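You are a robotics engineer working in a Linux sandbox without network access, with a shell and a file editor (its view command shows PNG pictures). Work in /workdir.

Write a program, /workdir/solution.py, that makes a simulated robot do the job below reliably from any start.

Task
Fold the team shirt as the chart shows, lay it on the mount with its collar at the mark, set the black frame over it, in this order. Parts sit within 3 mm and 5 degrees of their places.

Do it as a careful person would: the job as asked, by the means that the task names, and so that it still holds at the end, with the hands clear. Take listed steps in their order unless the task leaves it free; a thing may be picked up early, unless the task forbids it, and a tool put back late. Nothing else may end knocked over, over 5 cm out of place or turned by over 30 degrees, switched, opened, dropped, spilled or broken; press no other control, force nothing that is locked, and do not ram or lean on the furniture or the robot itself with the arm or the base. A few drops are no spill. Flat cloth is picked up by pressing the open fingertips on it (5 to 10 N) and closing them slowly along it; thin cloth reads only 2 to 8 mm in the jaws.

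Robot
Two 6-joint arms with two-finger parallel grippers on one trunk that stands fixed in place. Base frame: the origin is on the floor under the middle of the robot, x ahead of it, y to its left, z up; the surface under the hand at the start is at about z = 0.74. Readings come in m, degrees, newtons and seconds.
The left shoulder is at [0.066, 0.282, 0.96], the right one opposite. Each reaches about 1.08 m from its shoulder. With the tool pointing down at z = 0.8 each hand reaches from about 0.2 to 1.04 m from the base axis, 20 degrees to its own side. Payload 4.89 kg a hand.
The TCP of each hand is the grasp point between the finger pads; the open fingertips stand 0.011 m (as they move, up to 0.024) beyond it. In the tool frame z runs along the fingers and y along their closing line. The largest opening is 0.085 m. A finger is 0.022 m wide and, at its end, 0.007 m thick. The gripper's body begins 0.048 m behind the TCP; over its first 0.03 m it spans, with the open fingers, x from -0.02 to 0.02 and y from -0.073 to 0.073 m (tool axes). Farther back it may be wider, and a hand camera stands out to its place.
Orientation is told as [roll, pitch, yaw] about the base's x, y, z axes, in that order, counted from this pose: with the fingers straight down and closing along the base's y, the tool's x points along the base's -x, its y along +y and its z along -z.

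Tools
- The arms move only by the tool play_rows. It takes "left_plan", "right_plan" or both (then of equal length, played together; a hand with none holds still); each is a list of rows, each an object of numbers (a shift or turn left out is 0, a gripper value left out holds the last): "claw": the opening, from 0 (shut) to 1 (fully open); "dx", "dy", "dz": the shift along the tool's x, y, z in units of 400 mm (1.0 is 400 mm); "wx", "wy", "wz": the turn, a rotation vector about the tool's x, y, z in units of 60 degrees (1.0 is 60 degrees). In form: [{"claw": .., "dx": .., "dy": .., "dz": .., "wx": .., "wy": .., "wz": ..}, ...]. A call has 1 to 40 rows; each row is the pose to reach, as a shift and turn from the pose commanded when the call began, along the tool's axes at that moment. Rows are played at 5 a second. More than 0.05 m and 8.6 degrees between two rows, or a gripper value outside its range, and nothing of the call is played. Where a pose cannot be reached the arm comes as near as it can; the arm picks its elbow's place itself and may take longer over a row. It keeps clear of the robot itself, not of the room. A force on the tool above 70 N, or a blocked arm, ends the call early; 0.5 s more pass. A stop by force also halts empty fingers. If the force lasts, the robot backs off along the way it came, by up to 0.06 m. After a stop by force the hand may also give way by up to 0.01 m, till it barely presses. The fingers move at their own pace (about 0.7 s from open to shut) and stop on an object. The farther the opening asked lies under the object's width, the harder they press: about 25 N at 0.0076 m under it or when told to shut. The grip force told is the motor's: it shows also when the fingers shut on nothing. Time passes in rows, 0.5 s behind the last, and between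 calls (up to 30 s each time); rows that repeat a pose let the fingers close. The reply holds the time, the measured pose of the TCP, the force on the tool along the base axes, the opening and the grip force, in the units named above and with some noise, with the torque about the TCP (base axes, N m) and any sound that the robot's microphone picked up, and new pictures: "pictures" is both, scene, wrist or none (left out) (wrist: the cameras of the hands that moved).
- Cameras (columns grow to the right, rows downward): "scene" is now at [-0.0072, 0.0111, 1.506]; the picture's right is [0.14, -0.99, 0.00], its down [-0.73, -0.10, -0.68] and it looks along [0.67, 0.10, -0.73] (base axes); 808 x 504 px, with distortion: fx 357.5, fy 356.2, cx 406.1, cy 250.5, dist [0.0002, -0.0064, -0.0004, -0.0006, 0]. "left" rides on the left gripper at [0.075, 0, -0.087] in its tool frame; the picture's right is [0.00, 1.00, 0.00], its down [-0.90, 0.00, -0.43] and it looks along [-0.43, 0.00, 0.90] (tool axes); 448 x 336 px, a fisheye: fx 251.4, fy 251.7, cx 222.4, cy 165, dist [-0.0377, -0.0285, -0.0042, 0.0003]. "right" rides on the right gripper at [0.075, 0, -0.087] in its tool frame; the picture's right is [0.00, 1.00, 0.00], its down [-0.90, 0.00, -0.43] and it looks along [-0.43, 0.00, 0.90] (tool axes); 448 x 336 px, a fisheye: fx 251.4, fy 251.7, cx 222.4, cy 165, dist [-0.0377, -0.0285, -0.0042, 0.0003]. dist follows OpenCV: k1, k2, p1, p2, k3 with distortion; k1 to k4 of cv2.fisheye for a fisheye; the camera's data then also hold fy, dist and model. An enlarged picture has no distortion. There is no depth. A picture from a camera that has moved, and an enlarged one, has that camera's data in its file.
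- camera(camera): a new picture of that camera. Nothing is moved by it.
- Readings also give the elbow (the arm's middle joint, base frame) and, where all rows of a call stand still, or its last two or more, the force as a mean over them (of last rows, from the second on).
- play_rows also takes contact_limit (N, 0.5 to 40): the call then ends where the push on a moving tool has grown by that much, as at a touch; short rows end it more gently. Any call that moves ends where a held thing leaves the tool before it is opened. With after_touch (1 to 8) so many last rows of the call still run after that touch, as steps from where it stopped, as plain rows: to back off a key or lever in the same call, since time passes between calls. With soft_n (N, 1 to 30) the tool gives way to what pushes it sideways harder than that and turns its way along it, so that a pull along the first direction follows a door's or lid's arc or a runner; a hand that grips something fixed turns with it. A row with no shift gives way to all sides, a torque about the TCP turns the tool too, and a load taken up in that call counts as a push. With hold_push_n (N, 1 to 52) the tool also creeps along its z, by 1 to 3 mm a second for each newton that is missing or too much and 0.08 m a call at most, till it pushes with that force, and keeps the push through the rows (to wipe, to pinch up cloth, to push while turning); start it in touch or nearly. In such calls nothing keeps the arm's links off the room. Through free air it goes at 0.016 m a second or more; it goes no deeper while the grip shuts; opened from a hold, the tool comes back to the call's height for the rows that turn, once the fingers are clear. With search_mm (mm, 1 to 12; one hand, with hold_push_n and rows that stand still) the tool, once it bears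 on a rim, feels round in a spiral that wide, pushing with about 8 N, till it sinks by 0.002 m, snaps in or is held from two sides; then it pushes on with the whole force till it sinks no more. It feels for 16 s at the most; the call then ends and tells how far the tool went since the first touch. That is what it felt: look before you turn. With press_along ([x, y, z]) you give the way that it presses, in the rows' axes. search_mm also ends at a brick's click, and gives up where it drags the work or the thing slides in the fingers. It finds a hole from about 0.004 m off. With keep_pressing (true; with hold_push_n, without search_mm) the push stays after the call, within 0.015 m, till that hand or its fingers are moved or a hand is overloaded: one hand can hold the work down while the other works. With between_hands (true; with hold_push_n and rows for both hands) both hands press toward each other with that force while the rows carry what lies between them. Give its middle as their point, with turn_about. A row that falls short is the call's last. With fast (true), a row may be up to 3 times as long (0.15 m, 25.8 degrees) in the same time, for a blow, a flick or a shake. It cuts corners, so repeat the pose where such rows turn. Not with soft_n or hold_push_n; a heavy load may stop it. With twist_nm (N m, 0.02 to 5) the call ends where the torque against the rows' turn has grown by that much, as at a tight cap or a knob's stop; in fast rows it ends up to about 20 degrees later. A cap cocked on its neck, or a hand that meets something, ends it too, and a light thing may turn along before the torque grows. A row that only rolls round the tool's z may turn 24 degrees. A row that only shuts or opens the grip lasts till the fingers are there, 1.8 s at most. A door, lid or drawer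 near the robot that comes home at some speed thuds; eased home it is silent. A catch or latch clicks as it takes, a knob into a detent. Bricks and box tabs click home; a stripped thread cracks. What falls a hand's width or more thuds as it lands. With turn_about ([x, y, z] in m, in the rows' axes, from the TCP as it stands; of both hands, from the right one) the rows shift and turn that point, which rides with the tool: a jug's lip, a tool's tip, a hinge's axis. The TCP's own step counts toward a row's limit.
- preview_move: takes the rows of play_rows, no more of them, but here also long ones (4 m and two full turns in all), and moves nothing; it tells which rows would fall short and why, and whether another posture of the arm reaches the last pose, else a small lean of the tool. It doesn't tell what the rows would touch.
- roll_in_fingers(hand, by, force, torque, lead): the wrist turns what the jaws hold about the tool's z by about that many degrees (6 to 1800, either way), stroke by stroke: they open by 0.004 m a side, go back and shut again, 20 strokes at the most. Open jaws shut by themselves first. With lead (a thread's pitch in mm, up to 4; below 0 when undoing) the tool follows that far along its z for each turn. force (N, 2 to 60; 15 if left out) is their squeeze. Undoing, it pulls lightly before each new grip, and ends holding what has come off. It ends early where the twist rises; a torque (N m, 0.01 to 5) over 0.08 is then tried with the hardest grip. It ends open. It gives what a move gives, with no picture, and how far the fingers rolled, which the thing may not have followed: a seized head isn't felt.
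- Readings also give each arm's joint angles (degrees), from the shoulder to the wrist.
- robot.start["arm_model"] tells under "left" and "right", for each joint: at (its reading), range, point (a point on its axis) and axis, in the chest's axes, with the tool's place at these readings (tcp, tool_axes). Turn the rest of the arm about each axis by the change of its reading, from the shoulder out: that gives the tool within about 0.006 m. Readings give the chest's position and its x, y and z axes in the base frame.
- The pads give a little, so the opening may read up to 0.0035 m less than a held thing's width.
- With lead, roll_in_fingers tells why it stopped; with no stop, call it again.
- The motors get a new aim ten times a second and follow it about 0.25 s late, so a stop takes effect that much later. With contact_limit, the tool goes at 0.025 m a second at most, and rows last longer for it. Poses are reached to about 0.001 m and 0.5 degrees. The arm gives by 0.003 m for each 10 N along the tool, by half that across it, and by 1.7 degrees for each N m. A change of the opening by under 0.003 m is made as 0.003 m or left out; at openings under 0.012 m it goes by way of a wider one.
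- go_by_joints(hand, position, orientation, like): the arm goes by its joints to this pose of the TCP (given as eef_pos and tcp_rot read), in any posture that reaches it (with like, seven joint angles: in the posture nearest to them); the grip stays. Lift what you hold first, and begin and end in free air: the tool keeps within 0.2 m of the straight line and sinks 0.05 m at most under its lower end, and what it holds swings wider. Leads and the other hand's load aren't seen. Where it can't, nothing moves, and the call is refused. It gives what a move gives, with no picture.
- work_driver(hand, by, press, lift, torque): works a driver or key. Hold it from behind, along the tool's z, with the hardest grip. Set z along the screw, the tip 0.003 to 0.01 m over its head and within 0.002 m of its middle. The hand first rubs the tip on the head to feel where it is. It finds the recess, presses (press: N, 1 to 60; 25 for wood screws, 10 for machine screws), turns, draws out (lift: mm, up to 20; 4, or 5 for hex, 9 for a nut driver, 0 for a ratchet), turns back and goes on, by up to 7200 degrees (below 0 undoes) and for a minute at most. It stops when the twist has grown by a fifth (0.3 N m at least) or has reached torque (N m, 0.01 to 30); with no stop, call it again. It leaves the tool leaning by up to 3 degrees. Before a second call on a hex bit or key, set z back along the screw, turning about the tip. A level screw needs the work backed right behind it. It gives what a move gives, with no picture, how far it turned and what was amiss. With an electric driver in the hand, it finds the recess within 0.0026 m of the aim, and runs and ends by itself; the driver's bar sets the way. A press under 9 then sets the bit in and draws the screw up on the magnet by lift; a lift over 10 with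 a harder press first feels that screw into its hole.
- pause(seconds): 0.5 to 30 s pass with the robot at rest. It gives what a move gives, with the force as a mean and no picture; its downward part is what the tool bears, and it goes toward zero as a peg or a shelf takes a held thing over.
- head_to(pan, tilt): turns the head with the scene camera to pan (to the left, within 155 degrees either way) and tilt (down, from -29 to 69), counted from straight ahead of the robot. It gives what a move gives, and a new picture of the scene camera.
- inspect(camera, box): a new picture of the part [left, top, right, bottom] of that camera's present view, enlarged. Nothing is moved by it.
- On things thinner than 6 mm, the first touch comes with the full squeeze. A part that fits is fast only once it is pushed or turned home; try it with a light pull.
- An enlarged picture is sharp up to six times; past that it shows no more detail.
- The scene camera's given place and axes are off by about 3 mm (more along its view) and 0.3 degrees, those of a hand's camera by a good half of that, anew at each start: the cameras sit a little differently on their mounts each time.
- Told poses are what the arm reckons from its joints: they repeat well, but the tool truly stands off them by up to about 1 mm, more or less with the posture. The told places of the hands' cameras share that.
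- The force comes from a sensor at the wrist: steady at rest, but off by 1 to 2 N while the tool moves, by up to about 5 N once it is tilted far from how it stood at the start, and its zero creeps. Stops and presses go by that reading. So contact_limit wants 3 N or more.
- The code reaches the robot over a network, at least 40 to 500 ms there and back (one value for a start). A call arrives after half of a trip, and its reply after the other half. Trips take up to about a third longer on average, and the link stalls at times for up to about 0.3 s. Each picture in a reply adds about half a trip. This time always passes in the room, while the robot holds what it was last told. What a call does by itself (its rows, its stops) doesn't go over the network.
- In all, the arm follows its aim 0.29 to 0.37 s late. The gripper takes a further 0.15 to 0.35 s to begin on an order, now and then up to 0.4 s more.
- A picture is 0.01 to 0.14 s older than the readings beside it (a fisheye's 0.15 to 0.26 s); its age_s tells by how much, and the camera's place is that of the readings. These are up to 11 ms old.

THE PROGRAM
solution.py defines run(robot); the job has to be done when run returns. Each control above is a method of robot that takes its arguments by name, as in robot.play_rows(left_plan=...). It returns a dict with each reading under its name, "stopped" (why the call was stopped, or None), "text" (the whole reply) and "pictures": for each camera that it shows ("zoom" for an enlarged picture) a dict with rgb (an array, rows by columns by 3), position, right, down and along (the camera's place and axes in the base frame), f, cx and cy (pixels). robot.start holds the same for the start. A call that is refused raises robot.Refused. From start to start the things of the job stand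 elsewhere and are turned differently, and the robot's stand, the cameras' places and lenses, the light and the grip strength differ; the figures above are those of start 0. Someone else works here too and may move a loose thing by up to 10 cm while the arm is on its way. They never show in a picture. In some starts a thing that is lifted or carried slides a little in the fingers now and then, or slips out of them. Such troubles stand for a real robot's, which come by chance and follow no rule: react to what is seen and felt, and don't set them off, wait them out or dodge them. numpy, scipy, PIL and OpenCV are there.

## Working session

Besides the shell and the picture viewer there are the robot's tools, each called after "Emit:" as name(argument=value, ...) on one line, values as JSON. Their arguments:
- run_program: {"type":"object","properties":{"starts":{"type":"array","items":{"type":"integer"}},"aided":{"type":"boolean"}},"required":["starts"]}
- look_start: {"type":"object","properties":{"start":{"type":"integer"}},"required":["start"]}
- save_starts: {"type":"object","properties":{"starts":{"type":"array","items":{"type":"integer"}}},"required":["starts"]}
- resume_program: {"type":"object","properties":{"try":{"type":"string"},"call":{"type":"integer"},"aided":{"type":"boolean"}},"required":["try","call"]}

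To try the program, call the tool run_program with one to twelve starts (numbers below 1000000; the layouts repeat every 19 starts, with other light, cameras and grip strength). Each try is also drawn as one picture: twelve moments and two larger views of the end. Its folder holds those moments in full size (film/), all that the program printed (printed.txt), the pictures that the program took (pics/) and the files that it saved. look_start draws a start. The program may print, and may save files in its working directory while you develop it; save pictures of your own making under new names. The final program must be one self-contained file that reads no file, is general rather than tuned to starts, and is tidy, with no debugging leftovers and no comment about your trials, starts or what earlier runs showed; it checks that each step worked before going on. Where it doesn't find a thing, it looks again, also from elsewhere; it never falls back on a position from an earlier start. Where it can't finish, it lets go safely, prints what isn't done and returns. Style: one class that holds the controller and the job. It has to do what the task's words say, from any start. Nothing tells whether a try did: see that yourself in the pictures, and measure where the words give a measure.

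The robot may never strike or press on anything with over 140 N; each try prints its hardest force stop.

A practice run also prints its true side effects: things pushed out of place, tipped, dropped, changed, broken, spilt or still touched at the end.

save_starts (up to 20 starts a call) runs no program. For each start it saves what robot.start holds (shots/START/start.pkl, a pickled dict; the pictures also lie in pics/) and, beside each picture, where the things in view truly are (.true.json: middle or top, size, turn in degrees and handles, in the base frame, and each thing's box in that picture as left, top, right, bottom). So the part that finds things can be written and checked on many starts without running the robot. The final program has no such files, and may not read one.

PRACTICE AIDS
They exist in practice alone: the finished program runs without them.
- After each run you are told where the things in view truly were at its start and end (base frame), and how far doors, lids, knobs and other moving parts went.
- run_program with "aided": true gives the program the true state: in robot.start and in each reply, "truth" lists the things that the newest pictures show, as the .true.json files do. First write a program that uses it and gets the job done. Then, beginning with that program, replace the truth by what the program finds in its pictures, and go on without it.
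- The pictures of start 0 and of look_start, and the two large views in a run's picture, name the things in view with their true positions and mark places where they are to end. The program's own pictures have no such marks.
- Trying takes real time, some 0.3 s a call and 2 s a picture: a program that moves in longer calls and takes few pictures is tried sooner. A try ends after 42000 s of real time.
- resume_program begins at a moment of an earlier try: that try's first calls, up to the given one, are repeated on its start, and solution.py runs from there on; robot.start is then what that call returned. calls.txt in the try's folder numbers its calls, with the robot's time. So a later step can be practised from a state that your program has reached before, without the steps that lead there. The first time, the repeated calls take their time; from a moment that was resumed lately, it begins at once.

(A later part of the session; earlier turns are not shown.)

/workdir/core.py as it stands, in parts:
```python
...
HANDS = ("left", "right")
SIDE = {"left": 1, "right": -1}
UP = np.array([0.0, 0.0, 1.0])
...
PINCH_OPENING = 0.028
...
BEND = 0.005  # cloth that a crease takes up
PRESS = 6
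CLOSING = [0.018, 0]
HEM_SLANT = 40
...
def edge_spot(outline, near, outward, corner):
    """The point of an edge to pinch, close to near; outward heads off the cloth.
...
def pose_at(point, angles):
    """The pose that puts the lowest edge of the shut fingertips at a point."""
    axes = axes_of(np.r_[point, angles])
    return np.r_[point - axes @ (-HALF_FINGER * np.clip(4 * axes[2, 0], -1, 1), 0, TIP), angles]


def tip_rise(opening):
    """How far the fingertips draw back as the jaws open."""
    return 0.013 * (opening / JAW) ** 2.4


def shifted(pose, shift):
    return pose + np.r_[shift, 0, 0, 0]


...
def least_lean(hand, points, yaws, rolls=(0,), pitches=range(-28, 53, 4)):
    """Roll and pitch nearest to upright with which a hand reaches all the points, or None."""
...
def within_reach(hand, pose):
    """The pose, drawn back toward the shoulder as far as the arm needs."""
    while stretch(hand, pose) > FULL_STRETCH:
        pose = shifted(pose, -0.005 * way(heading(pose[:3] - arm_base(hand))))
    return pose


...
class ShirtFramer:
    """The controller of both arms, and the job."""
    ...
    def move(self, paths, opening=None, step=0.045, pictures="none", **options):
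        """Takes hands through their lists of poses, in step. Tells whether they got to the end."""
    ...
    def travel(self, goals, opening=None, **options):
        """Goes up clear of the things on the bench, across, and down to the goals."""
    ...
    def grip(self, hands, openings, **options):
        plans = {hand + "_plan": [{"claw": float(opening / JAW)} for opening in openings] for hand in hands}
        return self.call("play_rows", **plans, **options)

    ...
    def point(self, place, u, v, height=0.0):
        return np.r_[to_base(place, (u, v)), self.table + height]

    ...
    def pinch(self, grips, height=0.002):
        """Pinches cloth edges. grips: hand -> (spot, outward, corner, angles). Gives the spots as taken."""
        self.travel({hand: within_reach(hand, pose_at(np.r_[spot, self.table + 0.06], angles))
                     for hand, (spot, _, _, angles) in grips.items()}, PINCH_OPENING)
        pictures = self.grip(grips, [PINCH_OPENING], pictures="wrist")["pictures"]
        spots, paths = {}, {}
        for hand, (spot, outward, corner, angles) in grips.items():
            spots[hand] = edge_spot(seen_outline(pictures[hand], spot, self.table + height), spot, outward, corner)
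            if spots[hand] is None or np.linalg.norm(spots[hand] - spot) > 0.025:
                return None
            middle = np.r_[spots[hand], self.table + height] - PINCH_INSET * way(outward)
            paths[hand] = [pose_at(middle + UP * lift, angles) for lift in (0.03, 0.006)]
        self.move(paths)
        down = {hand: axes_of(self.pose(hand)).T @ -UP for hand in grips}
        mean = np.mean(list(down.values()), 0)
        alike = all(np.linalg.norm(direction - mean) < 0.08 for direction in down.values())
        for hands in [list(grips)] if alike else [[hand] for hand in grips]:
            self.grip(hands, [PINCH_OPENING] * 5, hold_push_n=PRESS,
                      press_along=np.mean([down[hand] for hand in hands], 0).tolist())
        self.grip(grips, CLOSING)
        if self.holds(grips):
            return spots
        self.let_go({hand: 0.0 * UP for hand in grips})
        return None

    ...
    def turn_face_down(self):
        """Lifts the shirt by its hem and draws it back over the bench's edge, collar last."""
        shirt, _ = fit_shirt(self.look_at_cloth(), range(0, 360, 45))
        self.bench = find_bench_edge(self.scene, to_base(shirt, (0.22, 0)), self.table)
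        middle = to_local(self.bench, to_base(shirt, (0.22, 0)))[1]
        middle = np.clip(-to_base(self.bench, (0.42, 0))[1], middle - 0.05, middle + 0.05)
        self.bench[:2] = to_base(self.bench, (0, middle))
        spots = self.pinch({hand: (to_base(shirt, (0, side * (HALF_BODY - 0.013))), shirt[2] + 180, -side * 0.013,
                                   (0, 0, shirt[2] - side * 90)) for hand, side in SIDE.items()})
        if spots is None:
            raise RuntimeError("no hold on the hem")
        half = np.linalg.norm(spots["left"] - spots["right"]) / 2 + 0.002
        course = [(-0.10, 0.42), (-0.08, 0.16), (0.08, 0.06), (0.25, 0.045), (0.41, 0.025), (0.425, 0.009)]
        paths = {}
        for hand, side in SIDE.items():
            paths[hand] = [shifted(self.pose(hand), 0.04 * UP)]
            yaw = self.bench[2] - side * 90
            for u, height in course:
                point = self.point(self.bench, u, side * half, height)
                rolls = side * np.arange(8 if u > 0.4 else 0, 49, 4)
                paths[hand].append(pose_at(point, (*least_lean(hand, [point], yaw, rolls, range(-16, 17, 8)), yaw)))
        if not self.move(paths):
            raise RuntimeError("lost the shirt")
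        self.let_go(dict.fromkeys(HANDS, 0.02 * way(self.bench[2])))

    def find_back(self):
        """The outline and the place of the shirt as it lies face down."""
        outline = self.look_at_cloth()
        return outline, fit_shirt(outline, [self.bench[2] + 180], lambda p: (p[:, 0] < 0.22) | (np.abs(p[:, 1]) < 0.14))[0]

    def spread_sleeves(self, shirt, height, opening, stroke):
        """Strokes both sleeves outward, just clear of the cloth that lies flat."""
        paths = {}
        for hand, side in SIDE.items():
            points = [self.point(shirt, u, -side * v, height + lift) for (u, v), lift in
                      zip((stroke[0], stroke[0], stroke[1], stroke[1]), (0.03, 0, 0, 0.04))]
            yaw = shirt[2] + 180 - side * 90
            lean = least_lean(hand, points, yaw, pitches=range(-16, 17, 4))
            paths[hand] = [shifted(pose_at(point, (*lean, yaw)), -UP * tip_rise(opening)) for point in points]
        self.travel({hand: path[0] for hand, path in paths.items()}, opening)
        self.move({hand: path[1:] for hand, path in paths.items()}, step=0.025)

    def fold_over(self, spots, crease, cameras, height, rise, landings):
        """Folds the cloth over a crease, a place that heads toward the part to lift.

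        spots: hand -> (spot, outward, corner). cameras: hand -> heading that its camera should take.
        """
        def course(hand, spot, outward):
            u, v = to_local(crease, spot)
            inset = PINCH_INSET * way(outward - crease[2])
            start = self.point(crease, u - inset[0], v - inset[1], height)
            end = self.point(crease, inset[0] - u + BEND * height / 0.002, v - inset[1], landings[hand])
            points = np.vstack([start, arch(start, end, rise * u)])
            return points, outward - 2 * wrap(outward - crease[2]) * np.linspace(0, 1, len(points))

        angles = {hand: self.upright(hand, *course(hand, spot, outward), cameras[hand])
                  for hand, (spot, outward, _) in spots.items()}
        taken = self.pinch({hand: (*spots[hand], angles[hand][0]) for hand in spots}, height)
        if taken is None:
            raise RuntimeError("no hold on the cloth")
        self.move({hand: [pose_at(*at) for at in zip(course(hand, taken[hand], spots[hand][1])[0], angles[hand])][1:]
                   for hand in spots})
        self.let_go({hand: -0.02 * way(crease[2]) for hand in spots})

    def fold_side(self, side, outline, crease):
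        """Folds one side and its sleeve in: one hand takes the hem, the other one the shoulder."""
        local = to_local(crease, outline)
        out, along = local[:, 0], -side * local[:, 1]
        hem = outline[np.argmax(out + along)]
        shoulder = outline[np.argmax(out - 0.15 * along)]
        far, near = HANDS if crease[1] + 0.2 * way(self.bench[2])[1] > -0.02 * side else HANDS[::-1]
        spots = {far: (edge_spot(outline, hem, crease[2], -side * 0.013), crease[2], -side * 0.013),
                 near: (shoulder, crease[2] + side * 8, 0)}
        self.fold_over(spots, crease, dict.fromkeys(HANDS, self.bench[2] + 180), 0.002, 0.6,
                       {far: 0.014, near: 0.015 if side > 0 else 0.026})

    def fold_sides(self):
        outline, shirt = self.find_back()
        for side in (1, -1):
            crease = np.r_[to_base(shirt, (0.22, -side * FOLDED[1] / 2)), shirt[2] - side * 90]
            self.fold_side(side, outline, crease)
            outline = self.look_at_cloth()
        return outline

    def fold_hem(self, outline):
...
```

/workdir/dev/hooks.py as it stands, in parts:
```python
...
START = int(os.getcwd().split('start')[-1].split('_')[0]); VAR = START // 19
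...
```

View /tmp/m.png

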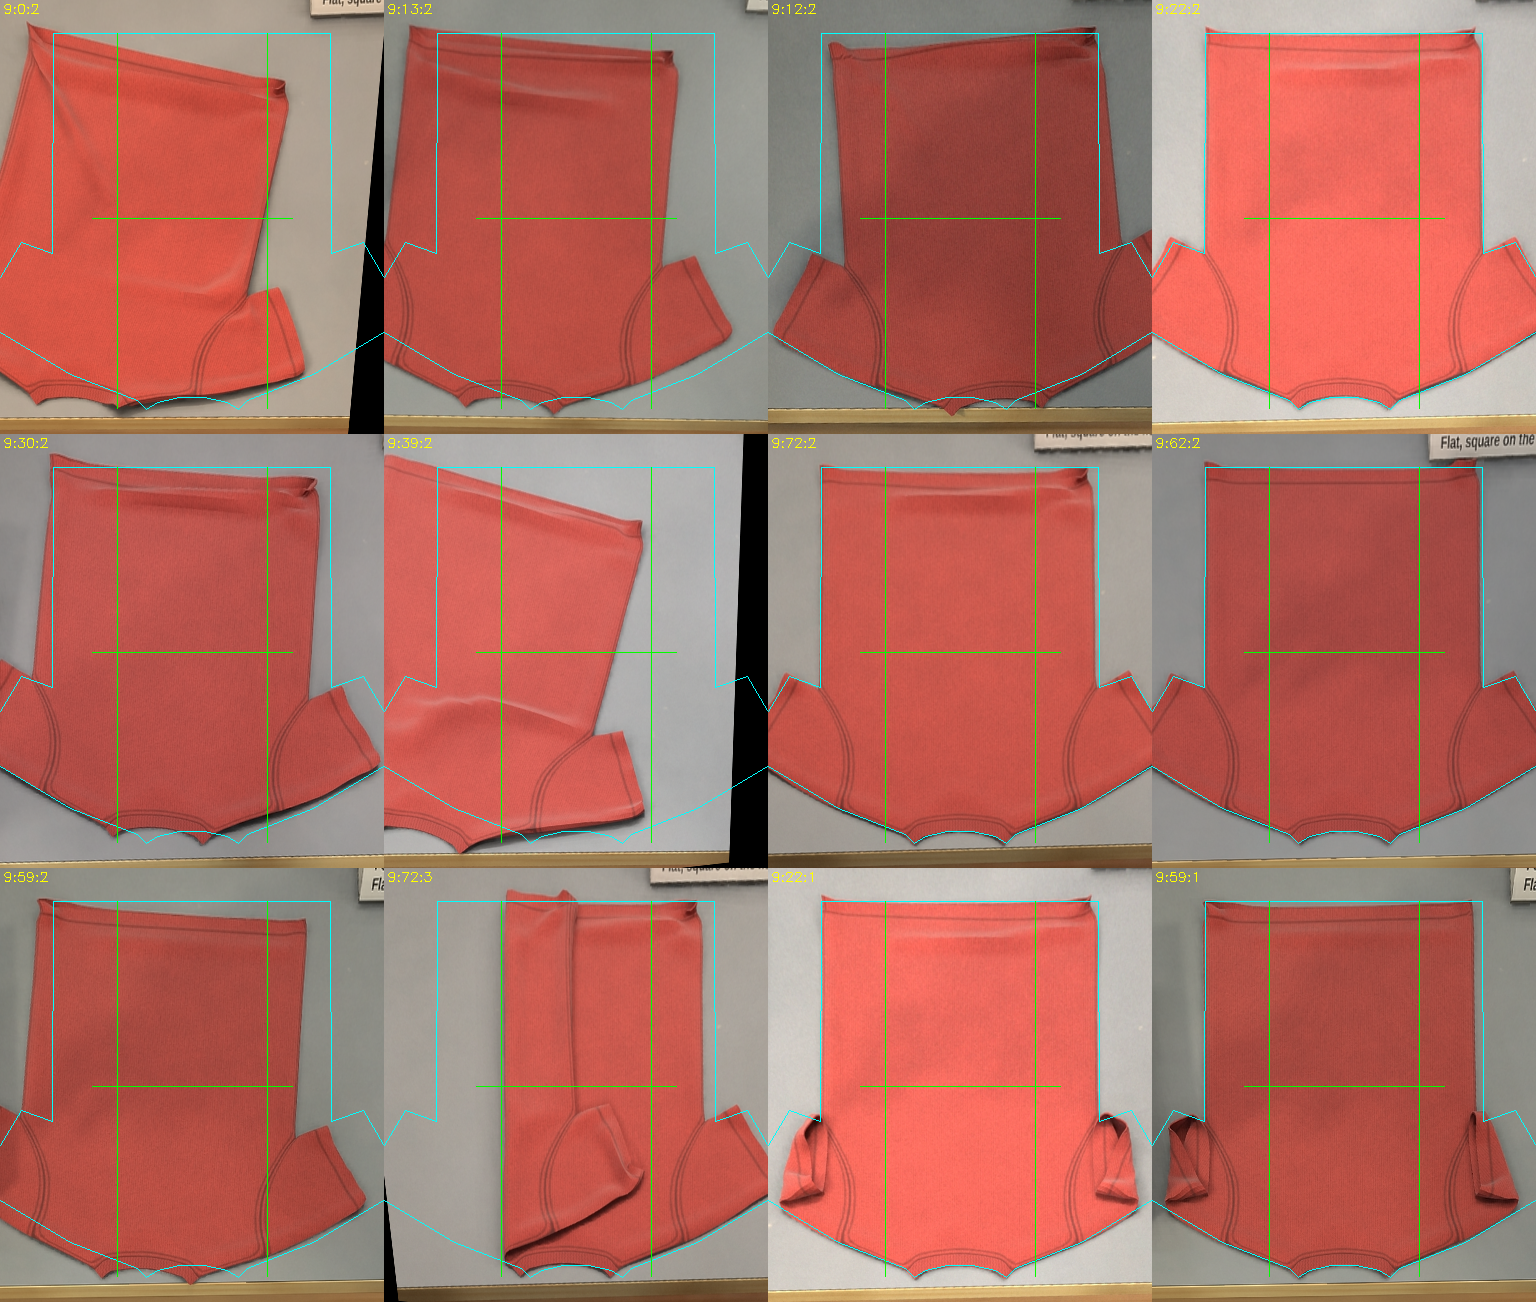

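```bash
cd /workdir && ls runs/009_start25/film; python3 dev/mont.py 2 700 runs/009_start25/film/$(ls runs/009_start25/film | tail -2| head -1) runs/009_start54/film/$(ls runs/009_start54/film | tail -2 | head -1); python3 - <<'E'
import cv2,numpy as np
a=cv2.imread('/tmp/m.png')
b=np.hstack([cv2.resize(cv2.imread(f'/workdir/runs/009_start{s}/film.png')[600:,640:],(700,437)) for s in (25,47)])
cv2.imwrite('/tmp/m.png',np.vstack([a,b]))
E
grep -h -E "spread|STOP" runs/009_start47/log.txt runs/009_start54/log.txt runs/009_start59/log.txt| cut -c1-330; grep -h "ODD" runs/009_start22/log.txt runs/009_start62/log.txt runs/009_start72/log.txt runs/009_start13/log.txt | cut -c50-500;  grep -h 'grip<pinch' runs/009_*/log.txt | grep -v w0.02 | grep -o 'w0[0-9.]* g[0-9.]*' | tr '\n' ' '
```

```text
00_0s.png
01_4s.png
02_10s.png
03_10s.png
04_20s.png
05_27s.png
06_36s.png
07_37s.png
08_42s.png
09_42s.png
10_47s.png
11_47s.png
#15 play_rows travel<spread_sleeves<dev t=40.2 wall=531 | l [0.6013,0.1237,0.7948] r[-0.2,0.1,-93.8] F[0.5,-0.3,0.1] w0.04 g0.0 | r [0.5855,-0.0769,0.7948] r[0.3,-0.2,86.3] F[-0.3,0.1,-0.1] w0.0403 g0.1
#16 play_rows spread_sleeves<dev<run t=42.9 wall=603 STOP stopped in row 10 (right hand): the force on the tool passed its limit at 82 N (the readings are from after the stop); the commanded pose is now the m ODD ['stops so far:1,the hardest at 82 N','stopped in row 10 (right hand):the force on the tool passed its limit at 82 N 
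#15 play_rows travel<spread_sleeves<dev t=43.3 wall=535 | l [0.5762,0.0986,0.795] r[-0.3,0.0,-89.0] F[-0.2,-0.5,0.4] w0.0405 g0.0 | r [0.5788,-0.1035,0.7958] r[0.1,-0.1,90.4] F[0.3,0.0,-0.2] w0.0396 g0.0
#16 play_rows spread_sleeves<dev<run t=45.9 wall=592 STOP stopped in row 9 (left hand): the force on the tool passed its limit at 83 N (the readings are from after the stop); the commanded pose is now the mea ODD ['stops so far:1,the hardest at 83 N','stopped in row 9 (left hand):the force on the tool passed its limit at 83 N (t
#17 play_rows travel<park<look_at_cloth t=48.1 wall=645 STOP stopped in row 7 (right hand): the force on the tool passed its limit at 83 N (the readings are from after the stop); the commanded pose is now the me ODD ['stops so far:2,the hardest at 83 N','stopped in row 7 (right hand):the force on the tool passed its limit at 83 
#15 play_rows travel<spread_sleeves<dev t=40.0 wall=494 | l [0.6127,0.0925,0.8002] r[-0.1,-0.2,-91.0] F[0.5,0.8,0.3] w0.0403 g0.0 | r [0.6099,-0.1071,0.799] r[-0.3,0.2,89.3] F[0.3,0.1,0.4] w0.0403 g0.1
#16 play_rows spread_sleeves<dev<run t=43.0 wall=549 | l [0.6445,0.2556,0.808] r[0.0,0.1,-90.6] F[1.4,0.1,0.2] w0.0403 g0.1 | r [0.6364,-0.269,0.8087] r[0.1,-0.4,89.3] F[0.3,0.0,0.1] w0.0403 g0.1
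709 ODD ['left hand out of reach,approached as far as the arm can:row 18 (row 18: the arm would meet the other arm; short by 0.012 m and 0.0 degre','right hand out of reach,approached as far as the arm can:row 18 (row 18: the arm would meet the other arm; short by 0.023 m and 0.0 degre'] | l [0.8952,0.1672,0.8935] r[0.2,-3.8,-4.3] F[-0.1,0.5,-0.2] w0.0281 g0.0 | r [0.579,0.2582,0.8957] r[-0.2,0.3,3.7] F[0.5,0.2,-0.2] w0.0281 g0.1
618 ODD ['right hand out of reach,approached as far as the arm can:row 18 (row 18: the arm would meet the other arm; short by 0.008 m and 0.0 degre'] | l [0.96,0.1982,0.8906] r[0.4,-15.9,0.0] F[-1.5,-0.7,-0.1] w0.0275 g0.0 | r [0.6214,0.2723,0.8919] r[-0.1,0.0,7.5] F[0.2,0.4,0.4] w0.0282 g0.0
831 ODD ['left hand out of reach,approached as far as the arm can:row 22 (row 22: the arm would meet the other arm; short by 0.019 m and 0.0 degre'] | l [0.631,-0.0107,0.9332] r[0.0,-0.1,-2.4] F[0.6,-0.2,-0.4] w0.0276 g0.1 | r [0.868,-0.1438,0.9295] r[-0.2,35.6,138.6] F[0.0,0.2,0.3] w0.0285 g0.1
564 ODD ['the left upper arm leant on something,up to 8 N:'] | l [0.865,0.1604,0.8253] r[0.0,0.0,-2.4] F[0.3,0.0,-0.3] w0.0276 g0.1 | r [0.5428,0.2718,0.8396] r[1.9,0.0,4.9] F[-4.5,10.6,28.0] w0.0329 g9.0
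w0.0027 g6.7 w0.0027 g9.3 w0.002 g40.4 w0.0029 g17.6 w0.0029 g10.2 w0.0029 g10.4 w0.0032 g34.8 w0.0029 g9.8 w0.0039 g29.1 w0.0032 g7.9 w0.0032 g29.0 w0.0024 g28.9 w0.0041 g5.7 w0.0032 g6.2 w0.004 g15.6 w0.0043 g7.2 w0.0027 g5.8 w0.0036 g9.6 w0.0024 g17.8 w0.0032 g10.3 w0.0035 g38.5 w0.0032 g5.8 w0.0039 g26.8 w0.0027 g11.3 w0.0024 g10.2 w0.0024 g9.6 
```

View /tmp/m.png

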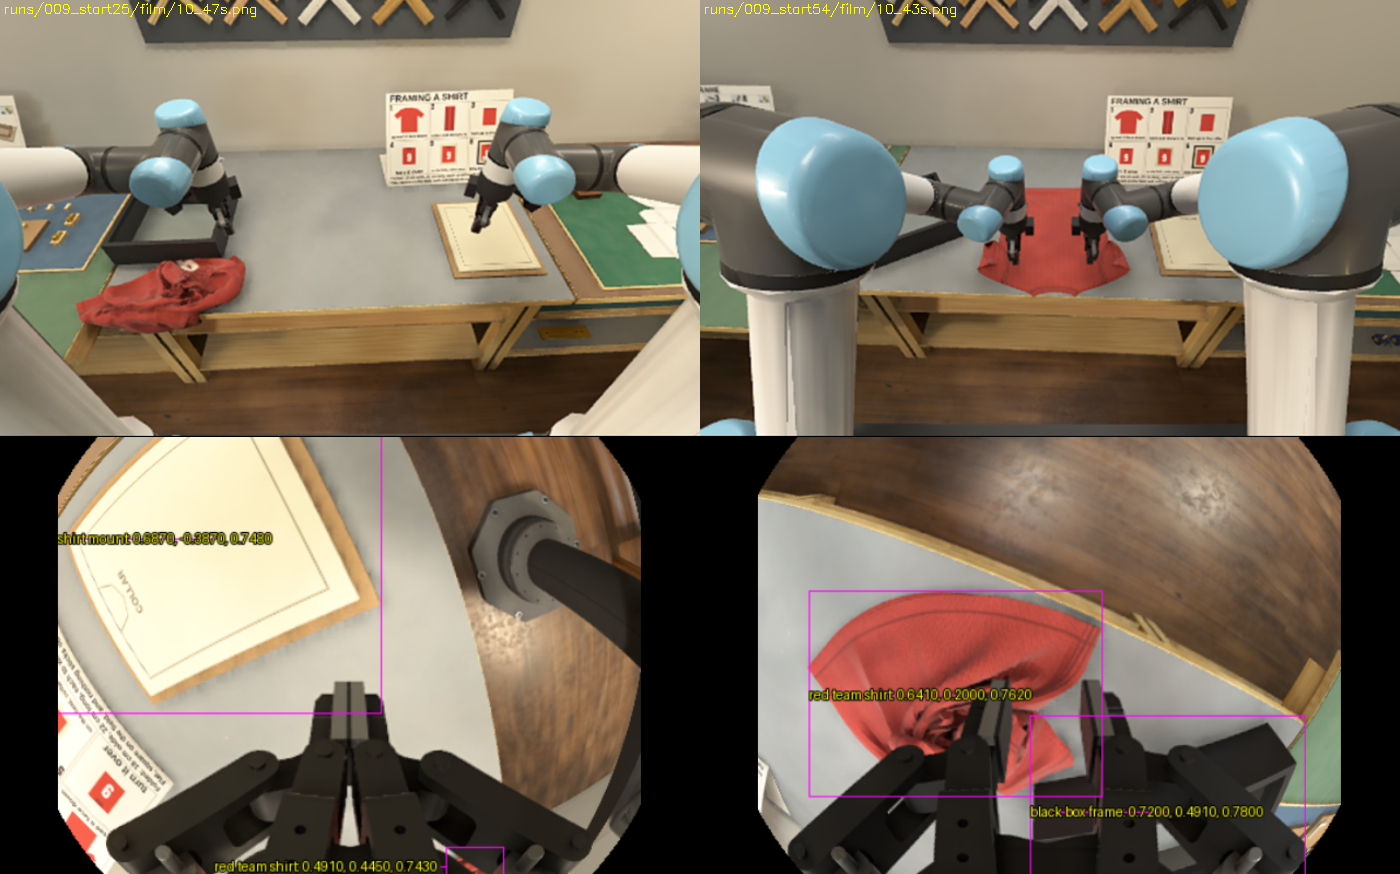

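```bash
cd /workdir
cat > dev/x2.py <<'E'
def dev(robot):
    j = ShirtFramer(robot)
    j.grip(HANDS, [0.0005]); j.grip(HANDS, [0])
    j.grip(HANDS, [0,0], hold_push_n=7, press_along=[0,0,1])
    j.grip(HANDS, [0.004, 0])
    j.grip(HANDS, [0.013, 0], hold_push_n=7, press_along=[0,0,1])
    j.grip(HANDS, [0.013, 0])
E
./mk x2; grep -n 'grip<pinch' runs/009_start0/log.txt runs/009_start22/log.txt runs/009_start39/log.txt | cut -c1-250
```

```text
runs/009_start0/log.txt:5:#5 play_rows grip<pinch<turn_face_down t=10.8 wall=11 | l [0.5016,0.1672,0.8244] r[-0.2,0.1,-89.9] F[0.3,0.0,0.5] w0.0275 g0.0 | r [0.501,-0.1395,0.8239] r[0.1,0.1,90.1] F[-0.3,0.4,0.2] w0.0279 g0.0
runs/009_start0/log.txt:7:#7 play_rows grip<pinch<turn_face_down t=14.3 wall=59 | l [0.5122,0.165,0.7652] r[0.6,0.1,-89.8] F[-1.0,1.6,6.1] w0.0279 g0.1 | r [0.5126,-0.1408,0.7655] r[-0.3,0.0,90.1] F[0.0,-0.8,7.1] w0.0283 g0.2
runs/009_start0/log.txt:8:#8 play_rows grip<pinch<turn_face_down t=20.9 wall=257 | l [0.5132,0.165,0.7655] r[0.6,-0.3,-89.8] F[1.7,2.3,9.5] w0.0027 g6.7 | r [0.513,-0.1408,0.7661] r[-0.8,-0.4,90.0] F[1.9,1.9,8.1] w0.0027 g9.3
runs/009_start22/log.txt:5:#5 play_rows grip<pinch<turn_face_down t=9.8 wall=10 | l [0.4804,0.1724,0.8238] r[-0.2,0.0,-90.2] F[0.9,-0.1,0.1] w0.0277 g0.0 | r [0.4795,-0.135,0.8239] r[-0.1,0.1,89.8] F[0.3,0.8,0.2] w0.0281 g0.0
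runs/009_start22/log.txt:7:#7 play_rows grip<pinch<turn_face_down t=12.7 wall=46 | l [0.4961,0.1745,0.7658] r[0.3,-0.1,-90.2] F[0.6,0.3,7.5] w0.0277 g0.6 | r [0.4907,-0.1339,0.7654] r[-0.3,0.0,89.8] F[-0.2,-0.9,7.2] w0.0284 g0.9
runs/009_start22/log.txt:8:#8 play_rows grip<pinch<turn_face_down t=18.6 wall=271 | l [0.4965,0.1745,0.766] r[0.6,-0.4,-90.2] F[1.2,-1.1,7.0] w0.0032 g34.8 | r [0.4915,-0.1334,0.7657] r[-0.3,-0.5,89.7] F[2.0,1.4,9.6] w0.0029 g9.8
runs/009_start39/log.txt:5:#5 play_rows grip<pinch<turn_face_down t=10.7 wall=10 | l [0.5641,0.0889,0.8238] r[0.1,0.0,-92.7] F[-0.1,-0.1,-0.1] w0.0281 g0.1 | r [0.5492,-0.2171,0.8247] r[-0.1,-0.1,87.2] F[0.1,0.0,0.6] w0.0281 g0.0
runs/009_start39/log.txt:7:#7 play_rows grip<pinch<turn_face_down t=13.7 wall=48 | l [0.5691,0.0899,0.7653] r[0.5,-0.1,-92.7] F[0.1,1.1,7.5] w0.0289 g0.4 | r [0.5547,-0.2182,0.7652] r[-0.2,-0.1,87.2] F[-0.2,-0.2,6.8] w0.0284 g0.5
runs/009_start39/log.txt:8:#8 play_rows grip<pinch<turn_face_down t=20.7 wall=272 | l [0.5696,0.0904,0.7661] r[0.3,-0.4,-92.6] F[1.5,-0.8,7.9] w0.0041 g5.7 | r [0.5557,-0.2176,0.7658] r[-0.1,-0.2,87.5] F[2.3,0.2,8.2] w0.0032 g6.2
```

Emit:
resume_program(try="009_start0", call=8)

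```text
start 0: the program ran to its end; ended at 50 s after 6 calls; force stops 0; side effects: team shirt is still touched; picture: runs/010_start0/film.png
truly, at the start (base frame, m): red team shirt middle [0.732, 0.012, 0.742], its own corners (two of the hem, then the upper outer ends) [[0.499, 0.178, 0.742], [0.5, -0.155, 0.742], [0.847, -0.24, 0.743], [0.845, 0.265, 0.743]], the middle of its top edge [0.934, 0.013, 0.742], 100% lying open; black box frame middle [0.742, 0.494, 0.78], turned -162.0 degrees; shirt mount middle [0.656, -0.415, 0.748], turned -93.0 degrees
truly, at the end (base frame, m): red team shirt middle [0.721, 0.011, 0.742], its own corners (two of the hem, then the upper outer ends) [[0.514, 0.174, 0.741], [0.513, -0.149, 0.741], [0.834, -0.241, 0.742], [0.835, 0.264, 0.742]], the middle of its top edge [0.923, 0.011, 0.742], 100% lying open; black box frame middle [0.742, 0.494, 0.78], turned -162.0 degrees; shirt mount middle [0.656, -0.415, 0.748], turned -93.0 degrees
```

```bash
cd /workdir && cut -c1-250 runs/010_start0/log.txt
```

```text
#1 play_rows grip<dev<run t=26.7 wall=204 | l [0.5134,0.1649,0.7659] r[0.6,-0.3,-89.8] F[1.6,2.3,9.4] w0.0027 g5.7 | r [0.5133,-0.1406,0.7658] r[-0.8,-0.4,90.0] F[2.2,1.4,8.2] w0.0027 g9.2
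#2 play_rows grip<dev<run t=32.6 wall=302 | l [0.5134,0.1649,0.7659] r[0.6,-0.3,-89.8] F[1.7,2.1,9.5] w0.0027 g6.5 | r [0.5133,-0.1406,0.7658] r[-0.8,-0.4,90.0] F[2.0,1.8,8.3] w0.0027 g9.6
#3 play_rows grip<dev<run t=33.9 wall=324 | l [0.5129,0.1648,0.7659] r[0.6,-0.3,-89.8] F[1.4,1.4,7.6] w0.0027 g6.4 | r [0.5128,-0.1407,0.7659] r[-0.6,-0.3,90.0] F[1.1,-0.2,6.1] w0.0027 g8.8
#4 play_rows grip<dev<run t=35.9 wall=359 | l [0.5131,0.1648,0.7662] r[0.7,-0.3,-89.8] F[-0.2,0.3,2.9] w0.0023 g24.7 | r [0.5128,-0.1406,0.7661] r[-0.7,-0.3,90.0] F[0.5,0.2,2.3] w0.0023 g24.2
#5 play_rows grip<dev<run t=42.4 wall=500 | l [0.5141,0.1644,0.7658] r[0.6,0.0,-89.7] F[0.5,1.3,7.3] w0.0023 g25.2 | r [0.5138,-0.1401,0.7659] r[-0.4,0.0,90.0] F[0.9,-0.4,7.5] w0.0032 g7.8
#6 play_rows grip<dev<run t=49.5 wall=623 | l [0.5142,0.1642,0.766] r[0.8,0.0,-89.7] F[0.6,0.6,2.3] w0.0027 g6.1 | r [0.5138,-0.1401,0.7662] r[-0.5,-0.1,90.0] F[0.3,0.0,2.4] w0.0032 g2.8
```

```bash
cd /workdir && python3 - <<'E'
s=open('core.py').read()
a=s.index("    def spread_sleeves"); b=s.index("    def fold_over(self")
s=s[:a]+'''    def spread_sleeves(self, shirt, opening, stroke):
        """Strokes both sleeves, just clear of the cloth that lies flat."""
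        paths = {}
        for hand, side in SIDE.items():
            points = [self.point(shirt, u, -side * v, height) for u, v, height in stroke]
            yaw = shirt[2] + 180 - side * 90
            lean = least_lean(hand, points, yaw, pitches=range(-16, 17, 4))
            paths[hand] = [shifted(pose_at(point, (*lean, yaw)), -UP * tip_rise(opening)) for point in points]
        self.travel({hand: path[0] for hand, path in paths.items()}, opening)
        self.move({hand: path[1:] for hand, path in paths.items()}, step=0.025)

'''+s[b:]
s=s.replace("""        self.travel({hand: within_reach(hand, pose_at(np.r_[spot, self.table + 0.06], angles))
                     for hand, (spot, _, _, angles) in grips.items()}, PINCH_OPENING)
""","""        for hand, (spot, _, _, angles) in grips.items():
            self.travel({hand: within_reach(hand, pose_at(np.r_[spot, self.table + 0.055], angles))}, PINCH_OPENING)
""")
s=s.replace("""[PINCH_OPENING] * 5, hold_push_n=PRESS,""","""[PINCH_OPENING] * 5 + CLOSING, hold_push_n=7,""").replace("        self.grip(grips, CLOSING)\n","").replace("PRESS = 6\n","")
s=s.replace("""        spots = {far: (edge_spot(outline, hem, crease[2], -side * 0.013), crease[2], -side * 0.013),
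                 near: (shoulder, crease[2] + side * 8, 0)}""","""        spots = {near: (shoulder, crease[2] + side * 8, 0),
                 far: (edge_spot(outline, hem, crease[2], -side * 0.013), crease[2], -side * 0.013)}""")
s=s.replace("middle - 0.05, middle + 0.05)","middle - 0.03, middle + 0.0)")
open('core.py','w').write(s)
E
cat > dev/x1.py <<'E'
def dev(robot):
    global HEM_SLANT, CLOSING
    HEM_SLANT = 0 if START % 19 in (3, 6, 13) else 40
    CLOSING = [[0.004, 0], [0]][START % 2]
    j = ShirtFramer(robot)
    j.turn_face_down()
    if VAR: o, shirt = j.find_back()
    for v, z in ((1, .011), (2, .007)):
        if VAR == v: j.spread_sleeves(shirt, .04, ((.33, .245, .04), (.33, .245, z), (.345, .115, z), (.345, .105, .05)))
    if VAR == 3: j.spread_sleeves(shirt, .04, ((.335, .11, .04), (.335, .11, .009), (.32, .19, .010), (.305, .245, .026), (.305, .245, .11)))
    j.fold_hem(j.fold_sides())
E
./mk x1; python3 dev/fake.py 57 | cut -c1-200 | grep -E "spread|Error"
```

```text
#15 play_rows travel<spread_sleeves<dev t=29.7 wall=1 | l [0.6218,0.1454,0.8019] r[0.0,0.0,-100.0] F[0.0,0.0,0.0] w0.04 g0.0 | r [0.5837,-0.0712,0.8019] r[0.0,0.0,80.0] F[0.0,0.0,0.0] w0.04 g0.0
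#16 play_rows spread_sleeves<dev<run t=32.8 wall=1 | l [0.6747,0.2732,0.8719] r[0.0,0.0,-100.0] F[0.0,0.0,0.0] w0.04 g0.0 | r [0.5899,-0.2094,0.8719] r[0.0,0.0,80.0] F[0.0,0.0,0.0] w0.04 g0.0
    raise RuntimeError("the cloth lies out of reach")
RuntimeError: the cloth lies out of reach
```

Emit:
run_program(starts=[0,11,15,19,22,31,47,51,44,57,74,73], aided=true)

```text
start 0: the program ran to its end; ended at 124 s after 47 calls; force stops 0; side effects: none; picture: runs/011_start0/film.png
truly, at the start (base frame, m): red team shirt middle [0.732, 0.012, 0.742], its own corners (two of the hem, then the upper outer ends) [[0.499, 0.178, 0.742], [0.5, -0.155, 0.742], [0.847, -0.24, 0.743], [0.845, 0.265, 0.743]], the middle of its top edge [0.934, 0.013, 0.742], 100% lying open; black box frame middle [0.742, 0.494, 0.78], turned -162.0 degrees; shirt mount middle [0.656, -0.415, 0.748], turned -93.0 degrees
truly, at the end (base frame, m): red team shirt middle [0.591, 0.009, 0.756], its own corners (two of the hem, then the upper outer ends) [[0.545, 0.035, 0.755], [0.481, -0.018, 0.753], [0.551, 0.026, 0.758], [0.535, 0.045, 0.745]], the middle of its top edge [0.479, 0.008, 0.742], 27% lying open; black box frame middle [0.742, 0.494, 0.78], turned -162.0 degrees; shirt mount middle [0.656, -0.415, 0.748], turned -93.0 degrees

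start 11: the program ran to its end; ended at 50 s after 17 calls; force stops 0; side effects: none; picture: runs/011_start11/film.png
truly, at the start (base frame, m): red team shirt middle [0.834, -0.197, 0.742], its own corners (two of the hem, then the upper outer ends) [[0.61, -0.02, 0.742], [0.595, -0.353, 0.742], [0.937, -0.455, 0.743], [0.96, 0.05, 0.743]], the middle of its top edge [1.037, -0.207, 0.742], 100% lying open; black box frame middle [0.825, 0.264, 0.78], turned 164.0 degrees
truly, at the end (base frame, m): red team shirt middle [0.787, -0.19, 0.743], its own corners (two of the hem, then the upper outer ends) [[1.031, -0.06, 0.755], [0.997, -0.376, 0.752], [0.649, -0.353, 0.762], [0.69, 0.002, 0.763]], the middle of its top edge [0.588, -0.166, 0.742], 99% lying open; black box frame middle [0.825, 0.264, 0.78], turned 164.0 degrees

start 15: the program ran to its end; ended at 44 s after 16 calls; force stops 0; side effects: none; picture: runs/011_start15/film.png
truly, at the start (base frame, m): red team shirt middle [0.83, 0.134, 0.742], its own corners (two of the hem, then the upper outer ends) [[0.573, 0.259, 0.742], [0.63, -0.07, 0.742], [0.986, -0.096, 0.743], [0.9, 0.402, 0.743]], the middle of its top edge [1.03, 0.168, 0.742], 100% lying open; black box frame middle [0.694, 0.605, 0.78], turned -160.0 degrees
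truly, at the end (base frame, m): red team shirt middle [0.79, 0.096, 0.743], its own corners (two of the hem, then the upper outer ends) [[0.998, 0.286, 0.751], [1.035, -0.039, 0.75], [0.698, -0.098, 0.763], [0.653, 0.26, 0.763]], the middle of its top edge [0.591, 0.072, 0.742], 99% lying open; black box frame middle [0.694, 0.605, 0.78], turned -160.0 degrees

start 19: the program ran to its end; ended at 142 s after 52 calls; force stops 0; side effects: none; picture: runs/011_start19/film.png
truly, at the start (base frame, m): red team shirt middle [0.732, 0.012, 0.742], its own corners (two of the hem, then the upper outer ends) [[0.499, 0.178, 0.742], [0.5, -0.155, 0.742], [0.847, -0.24, 0.743], [0.845, 0.265, 0.743]], the middle of its top edge [0.934, 0.013, 0.742], 100% lying open; black box frame middle [0.742, 0.494, 0.78], turned -162.0 degrees; shirt mount middle [0.656, -0.415, 0.748], turned -93.0 degrees
truly, at the end (base frame, m): red team shirt middle [0.608, 0.022, 0.754], its own corners (two of the hem, then the upper outer ends) [[0.508, 0.039, 0.744], [0.51, -0.021, 0.748], [0.564, 0.032, 0.759], [0.565, 0.075, 0.745]], the middle of its top edge [0.501, 0.027, 0.742], 25% lying open; black box frame middle [0.742, 0.494, 0.78], turned -162.0 degrees; shirt mount middle [0.656, -0.415, 0.748], turned -93.0 degrees

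start 22: the program ran to its end; ended at 137 s after 52 calls; force stops 0; side effects: none; picture: runs/011_start22/film.png
truly, at the start (base frame, m): red team shirt middle [0.712, 0.017, 0.742], its own corners (two of the hem, then the upper outer ends) [[0.481, 0.186, 0.742], [0.478, -0.147, 0.742], [0.824, -0.236, 0.743], [0.829, 0.268, 0.743]], the middle of its top edge [0.914, 0.015, 0.742], 100% lying open; black box frame middle [0.698, 0.44, 0.78], turned 83.0 degrees; shirt mount middle [0.631, -0.409, 0.748], turned -94.0 degrees; shirt chart middle [1.002, -0.382, 0.873], turned -94.0 degrees
truly, at the end (base frame, m): red team shirt middle [0.571, 0.021, 0.752], its own corners (two of the hem, then the upper outer ends) [[0.456, 0.04, 0.742], [0.448, -0.002, 0.743], [0.529, -0.029, 0.745], [0.538, 0.087, 0.746]], the middle of its top edge [0.474, 0.029, 0.742], 28% lying open; black box frame middle [0.698, 0.44, 0.78], turned 83.0 degrees; shirt mount middle [0.631, -0.409, 0.748], turned -94.0 degrees

start 31: the program ran to its end; ended at 64 s after 21 calls; force stops 0; side effects: none; picture: runs/011_start31/film.png
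truly, at the start (base frame, m): red team shirt middle [0.823, -0.032, 0.742], its own corners (two of the hem, then the upper outer ends) [[0.573, 0.108, 0.742], [0.611, -0.223, 0.742], [0.965, -0.269, 0.743], [0.908, 0.232, 0.743]], the middle of its top edge [1.024, -0.009, 0.742], 100% lying open; black box frame middle [0.821, 0.475, 0.78], turned -50.0 degrees; shirt mount middle [0.808, -0.428, 0.748], turned -87.0 degrees
truly, at the end (base frame, m): red team shirt middle [0.782, -0.04, 0.744], its own corners (two of the hem, then the upper outer ends) [[0.981, 0.139, 0.751], [1.015, -0.182, 0.755], [0.662, -0.164, 0.75], [0.656, 0.069, 0.753]], the middle of its top edge [0.584, -0.056, 0.742], 90% lying open; black box frame middle [0.821, 0.475, 0.78], turned -50.0 degrees

start 47: the program ran to its end; ended at 137 s after 52 calls; force stops 0; side effects: none; picture: runs/011_start47/film.png
truly, at the start (base frame, m): red team shirt middle [0.755, 0.017, 0.742], its own corners (two of the hem, then the upper outer ends) [[0.525, 0.185, 0.742], [0.522, -0.148, 0.742], [0.868, -0.236, 0.743], [0.872, 0.268, 0.743]], the middle of its top edge [0.958, 0.015, 0.742], 100% lying open; black box frame middle [0.72, 0.491, 0.78], turned 34.0 degrees; shirt mount middle [0.675, -0.409, 0.748], turned -93.0 degrees
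truly, at the end (base frame, m): red team shirt middle [0.602, 0.005, 0.753], its own corners (two of the hem, then the upper outer ends) [[0.487, 0.028, 0.742], [0.479, -0.048, 0.742], [0.571, -0.023, 0.746], [0.577, 0.015, 0.745]], the middle of its top edge [0.508, 0.019, 0.742], 29% lying open; black box frame middle [0.72, 0.491, 0.78], turned 34.0 degrees; shirt mount middle [0.675, -0.409, 0.748], turned -93.0 degrees

start 51: the program ran to its end; ended at 138 s after 52 calls; force stops 0; side effects: none; picture: runs/011_start51/film.png
truly, at the start (base frame, m): red team shirt middle [0.692, -0.099, 0.742], its own corners (two of the hem, then the upper outer ends) [[0.446, 0.047, 0.742], [0.475, -0.285, 0.742], [0.828, -0.341, 0.743], [0.784, 0.162, 0.743]], the middle of its top edge [0.894, -0.082, 0.742], 100% lying open; black box frame middle [0.656, 0.374, 0.78], turned 154.0 degrees; shirt mount middle [0.652, -0.531, 0.748], turned -88.0 degrees
truly, at the end (base frame, m): red team shirt middle [0.545, -0.087, 0.752], its own corners (two of the hem, then the upper outer ends) [[0.439, -0.069, 0.746], [0.433, -0.116, 0.742], [0.504, -0.12, 0.746], [0.502, -0.028, 0.746]], the middle of its top edge [0.45, -0.097, 0.742], 30% lying open; black box frame middle [0.656, 0.374, 0.78], turned 154.0 degrees; shirt mount middle [0.652, -0.531, 0.748], turned -88.0 degrees; brass clip middle [0.647, 0.699, 0.763], turned -88.0 degrees

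start 44: the program ran to its end; ended at 147 s after 52 calls; force stops 0; side effects: none; picture: runs/011_start44/film.png
truly, at the start (base frame, m): red team shirt middle [0.722, 0.048, 0.742], its own corners (two of the hem, then the upper outer ends) [[0.475, 0.191, 0.742], [0.507, -0.14, 0.742], [0.86, -0.193, 0.743], [0.812, 0.31, 0.743]], the middle of its top edge [0.924, 0.067, 0.742], 100% lying open; black box frame middle [0.717, 0.512, 0.78], turned 3.0 degrees; shirt mount middle [0.686, -0.385, 0.748], turned -88.0 degrees
truly, at the end (base frame, m): red team shirt middle [0.562, -0.004, 0.753], its own corners (two of the hem, then the upper outer ends) [[0.451, 0.0, 0.742], [0.445, -0.052, 0.739], [0.532, -0.05, 0.745], [0.532, 0.029, 0.745]], the middle of its top edge [0.471, -0.002, 0.742], 30% lying open; black box frame middle [0.717, 0.512, 0.78], turned 3.0 degrees; shirt mount middle [0.686, -0.385, 0.748], turned -88.0 degrees

start 57: the program ran to its end; ended at 60 s after 21 calls; force stops 0; side effects: none; picture: runs/011_start57/film.png
truly, at the start (base frame, m): red team shirt middle [0.732, 0.012, 0.742], its own corners (two of the hem, then the upper outer ends) [[0.499, 0.178, 0.742], [0.5, -0.155, 0.742], [0.847, -0.24, 0.743], [0.845, 0.265, 0.743]], the middle of its top edge [0.934, 0.013, 0.742], 100% lying open; black box frame middle [0.742, 0.494, 0.78], turned -162.0 degrees; shirt mount middle [0.656, -0.415, 0.748], turned -93.0 degrees
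truly, at the end (base frame, m): red team shirt middle [0.696, 0.012, 0.742], its own corners (two of the hem, then the upper outer ends) [[0.93, 0.161, 0.753], [0.909, -0.158, 0.755], [0.571, -0.228, 0.751], [0.596, 0.265, 0.748]], the middle of its top edge [0.494, 0.022, 0.742], 100% lying open; black box frame middle [0.742, 0.494, 0.78], turned -162.0 degrees

start 74: the program ran to its end; ended at 59 s after 21 calls; force stops 0; side effects: none; picture: runs/011_start74/film.png
truly, at the start (base frame, m): red team shirt middle [0.718, -0.051, 0.742], its own corners (two of the hem, then the upper outer ends) [[0.496, 0.128, 0.742], [0.478, -0.204, 0.742], [0.818, -0.309, 0.743], [0.846, 0.195, 0.743]], the middle of its top edge [0.92, -0.062, 0.742], 100% lying open; black box frame middle [0.773, 0.47, 0.78], turned 101.0 degrees; shirt mount middle [0.655, -0.44, 0.748], turned -96.0 degrees
truly, at the end (base frame, m): red team shirt middle [0.693, -0.052, 0.742], its own corners (two of the hem, then the upper outer ends) [[0.935, 0.089, 0.751], [0.905, -0.232, 0.748], [0.558, -0.289, 0.746], [0.604, 0.204, 0.747]], the middle of its top edge [0.492, -0.034, 0.742], 100% lying open; black box frame middle [0.773, 0.47, 0.78], turned 101.0 degrees

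start 73: the program ran to its end; ended at 58 s after 21 calls; force stops 0; side effects: none; picture: runs/011_start73/film.png
truly, at the start (base frame, m): red team shirt middle [0.746, -0.004, 0.742], its own corners (two of the hem, then the upper outer ends) [[0.512, 0.158, 0.742], [0.518, -0.175, 0.742], [0.866, -0.255, 0.743], [0.856, 0.25, 0.743]], the middle of its top edge [0.949, -0.001, 0.742], 100% lying open; black box frame middle [0.723, 0.458, 0.78], turned 29.0 degrees; shirt mount middle [0.678, -0.433, 0.748], turned -92.0 degrees
truly, at the end (base frame, m): red team shirt middle [0.695, -0.003, 0.743], its own corners (two of the hem, then the upper outer ends) [[0.929, 0.141, 0.755], [0.906, -0.172, 0.756], [0.571, -0.243, 0.748], [0.598, 0.25, 0.75]], the middle of its top edge [0.494, 0.008, 0.742], 100% lying open; black box frame middle [0.723, 0.458, 0.78], turned 29.0 degrees
```

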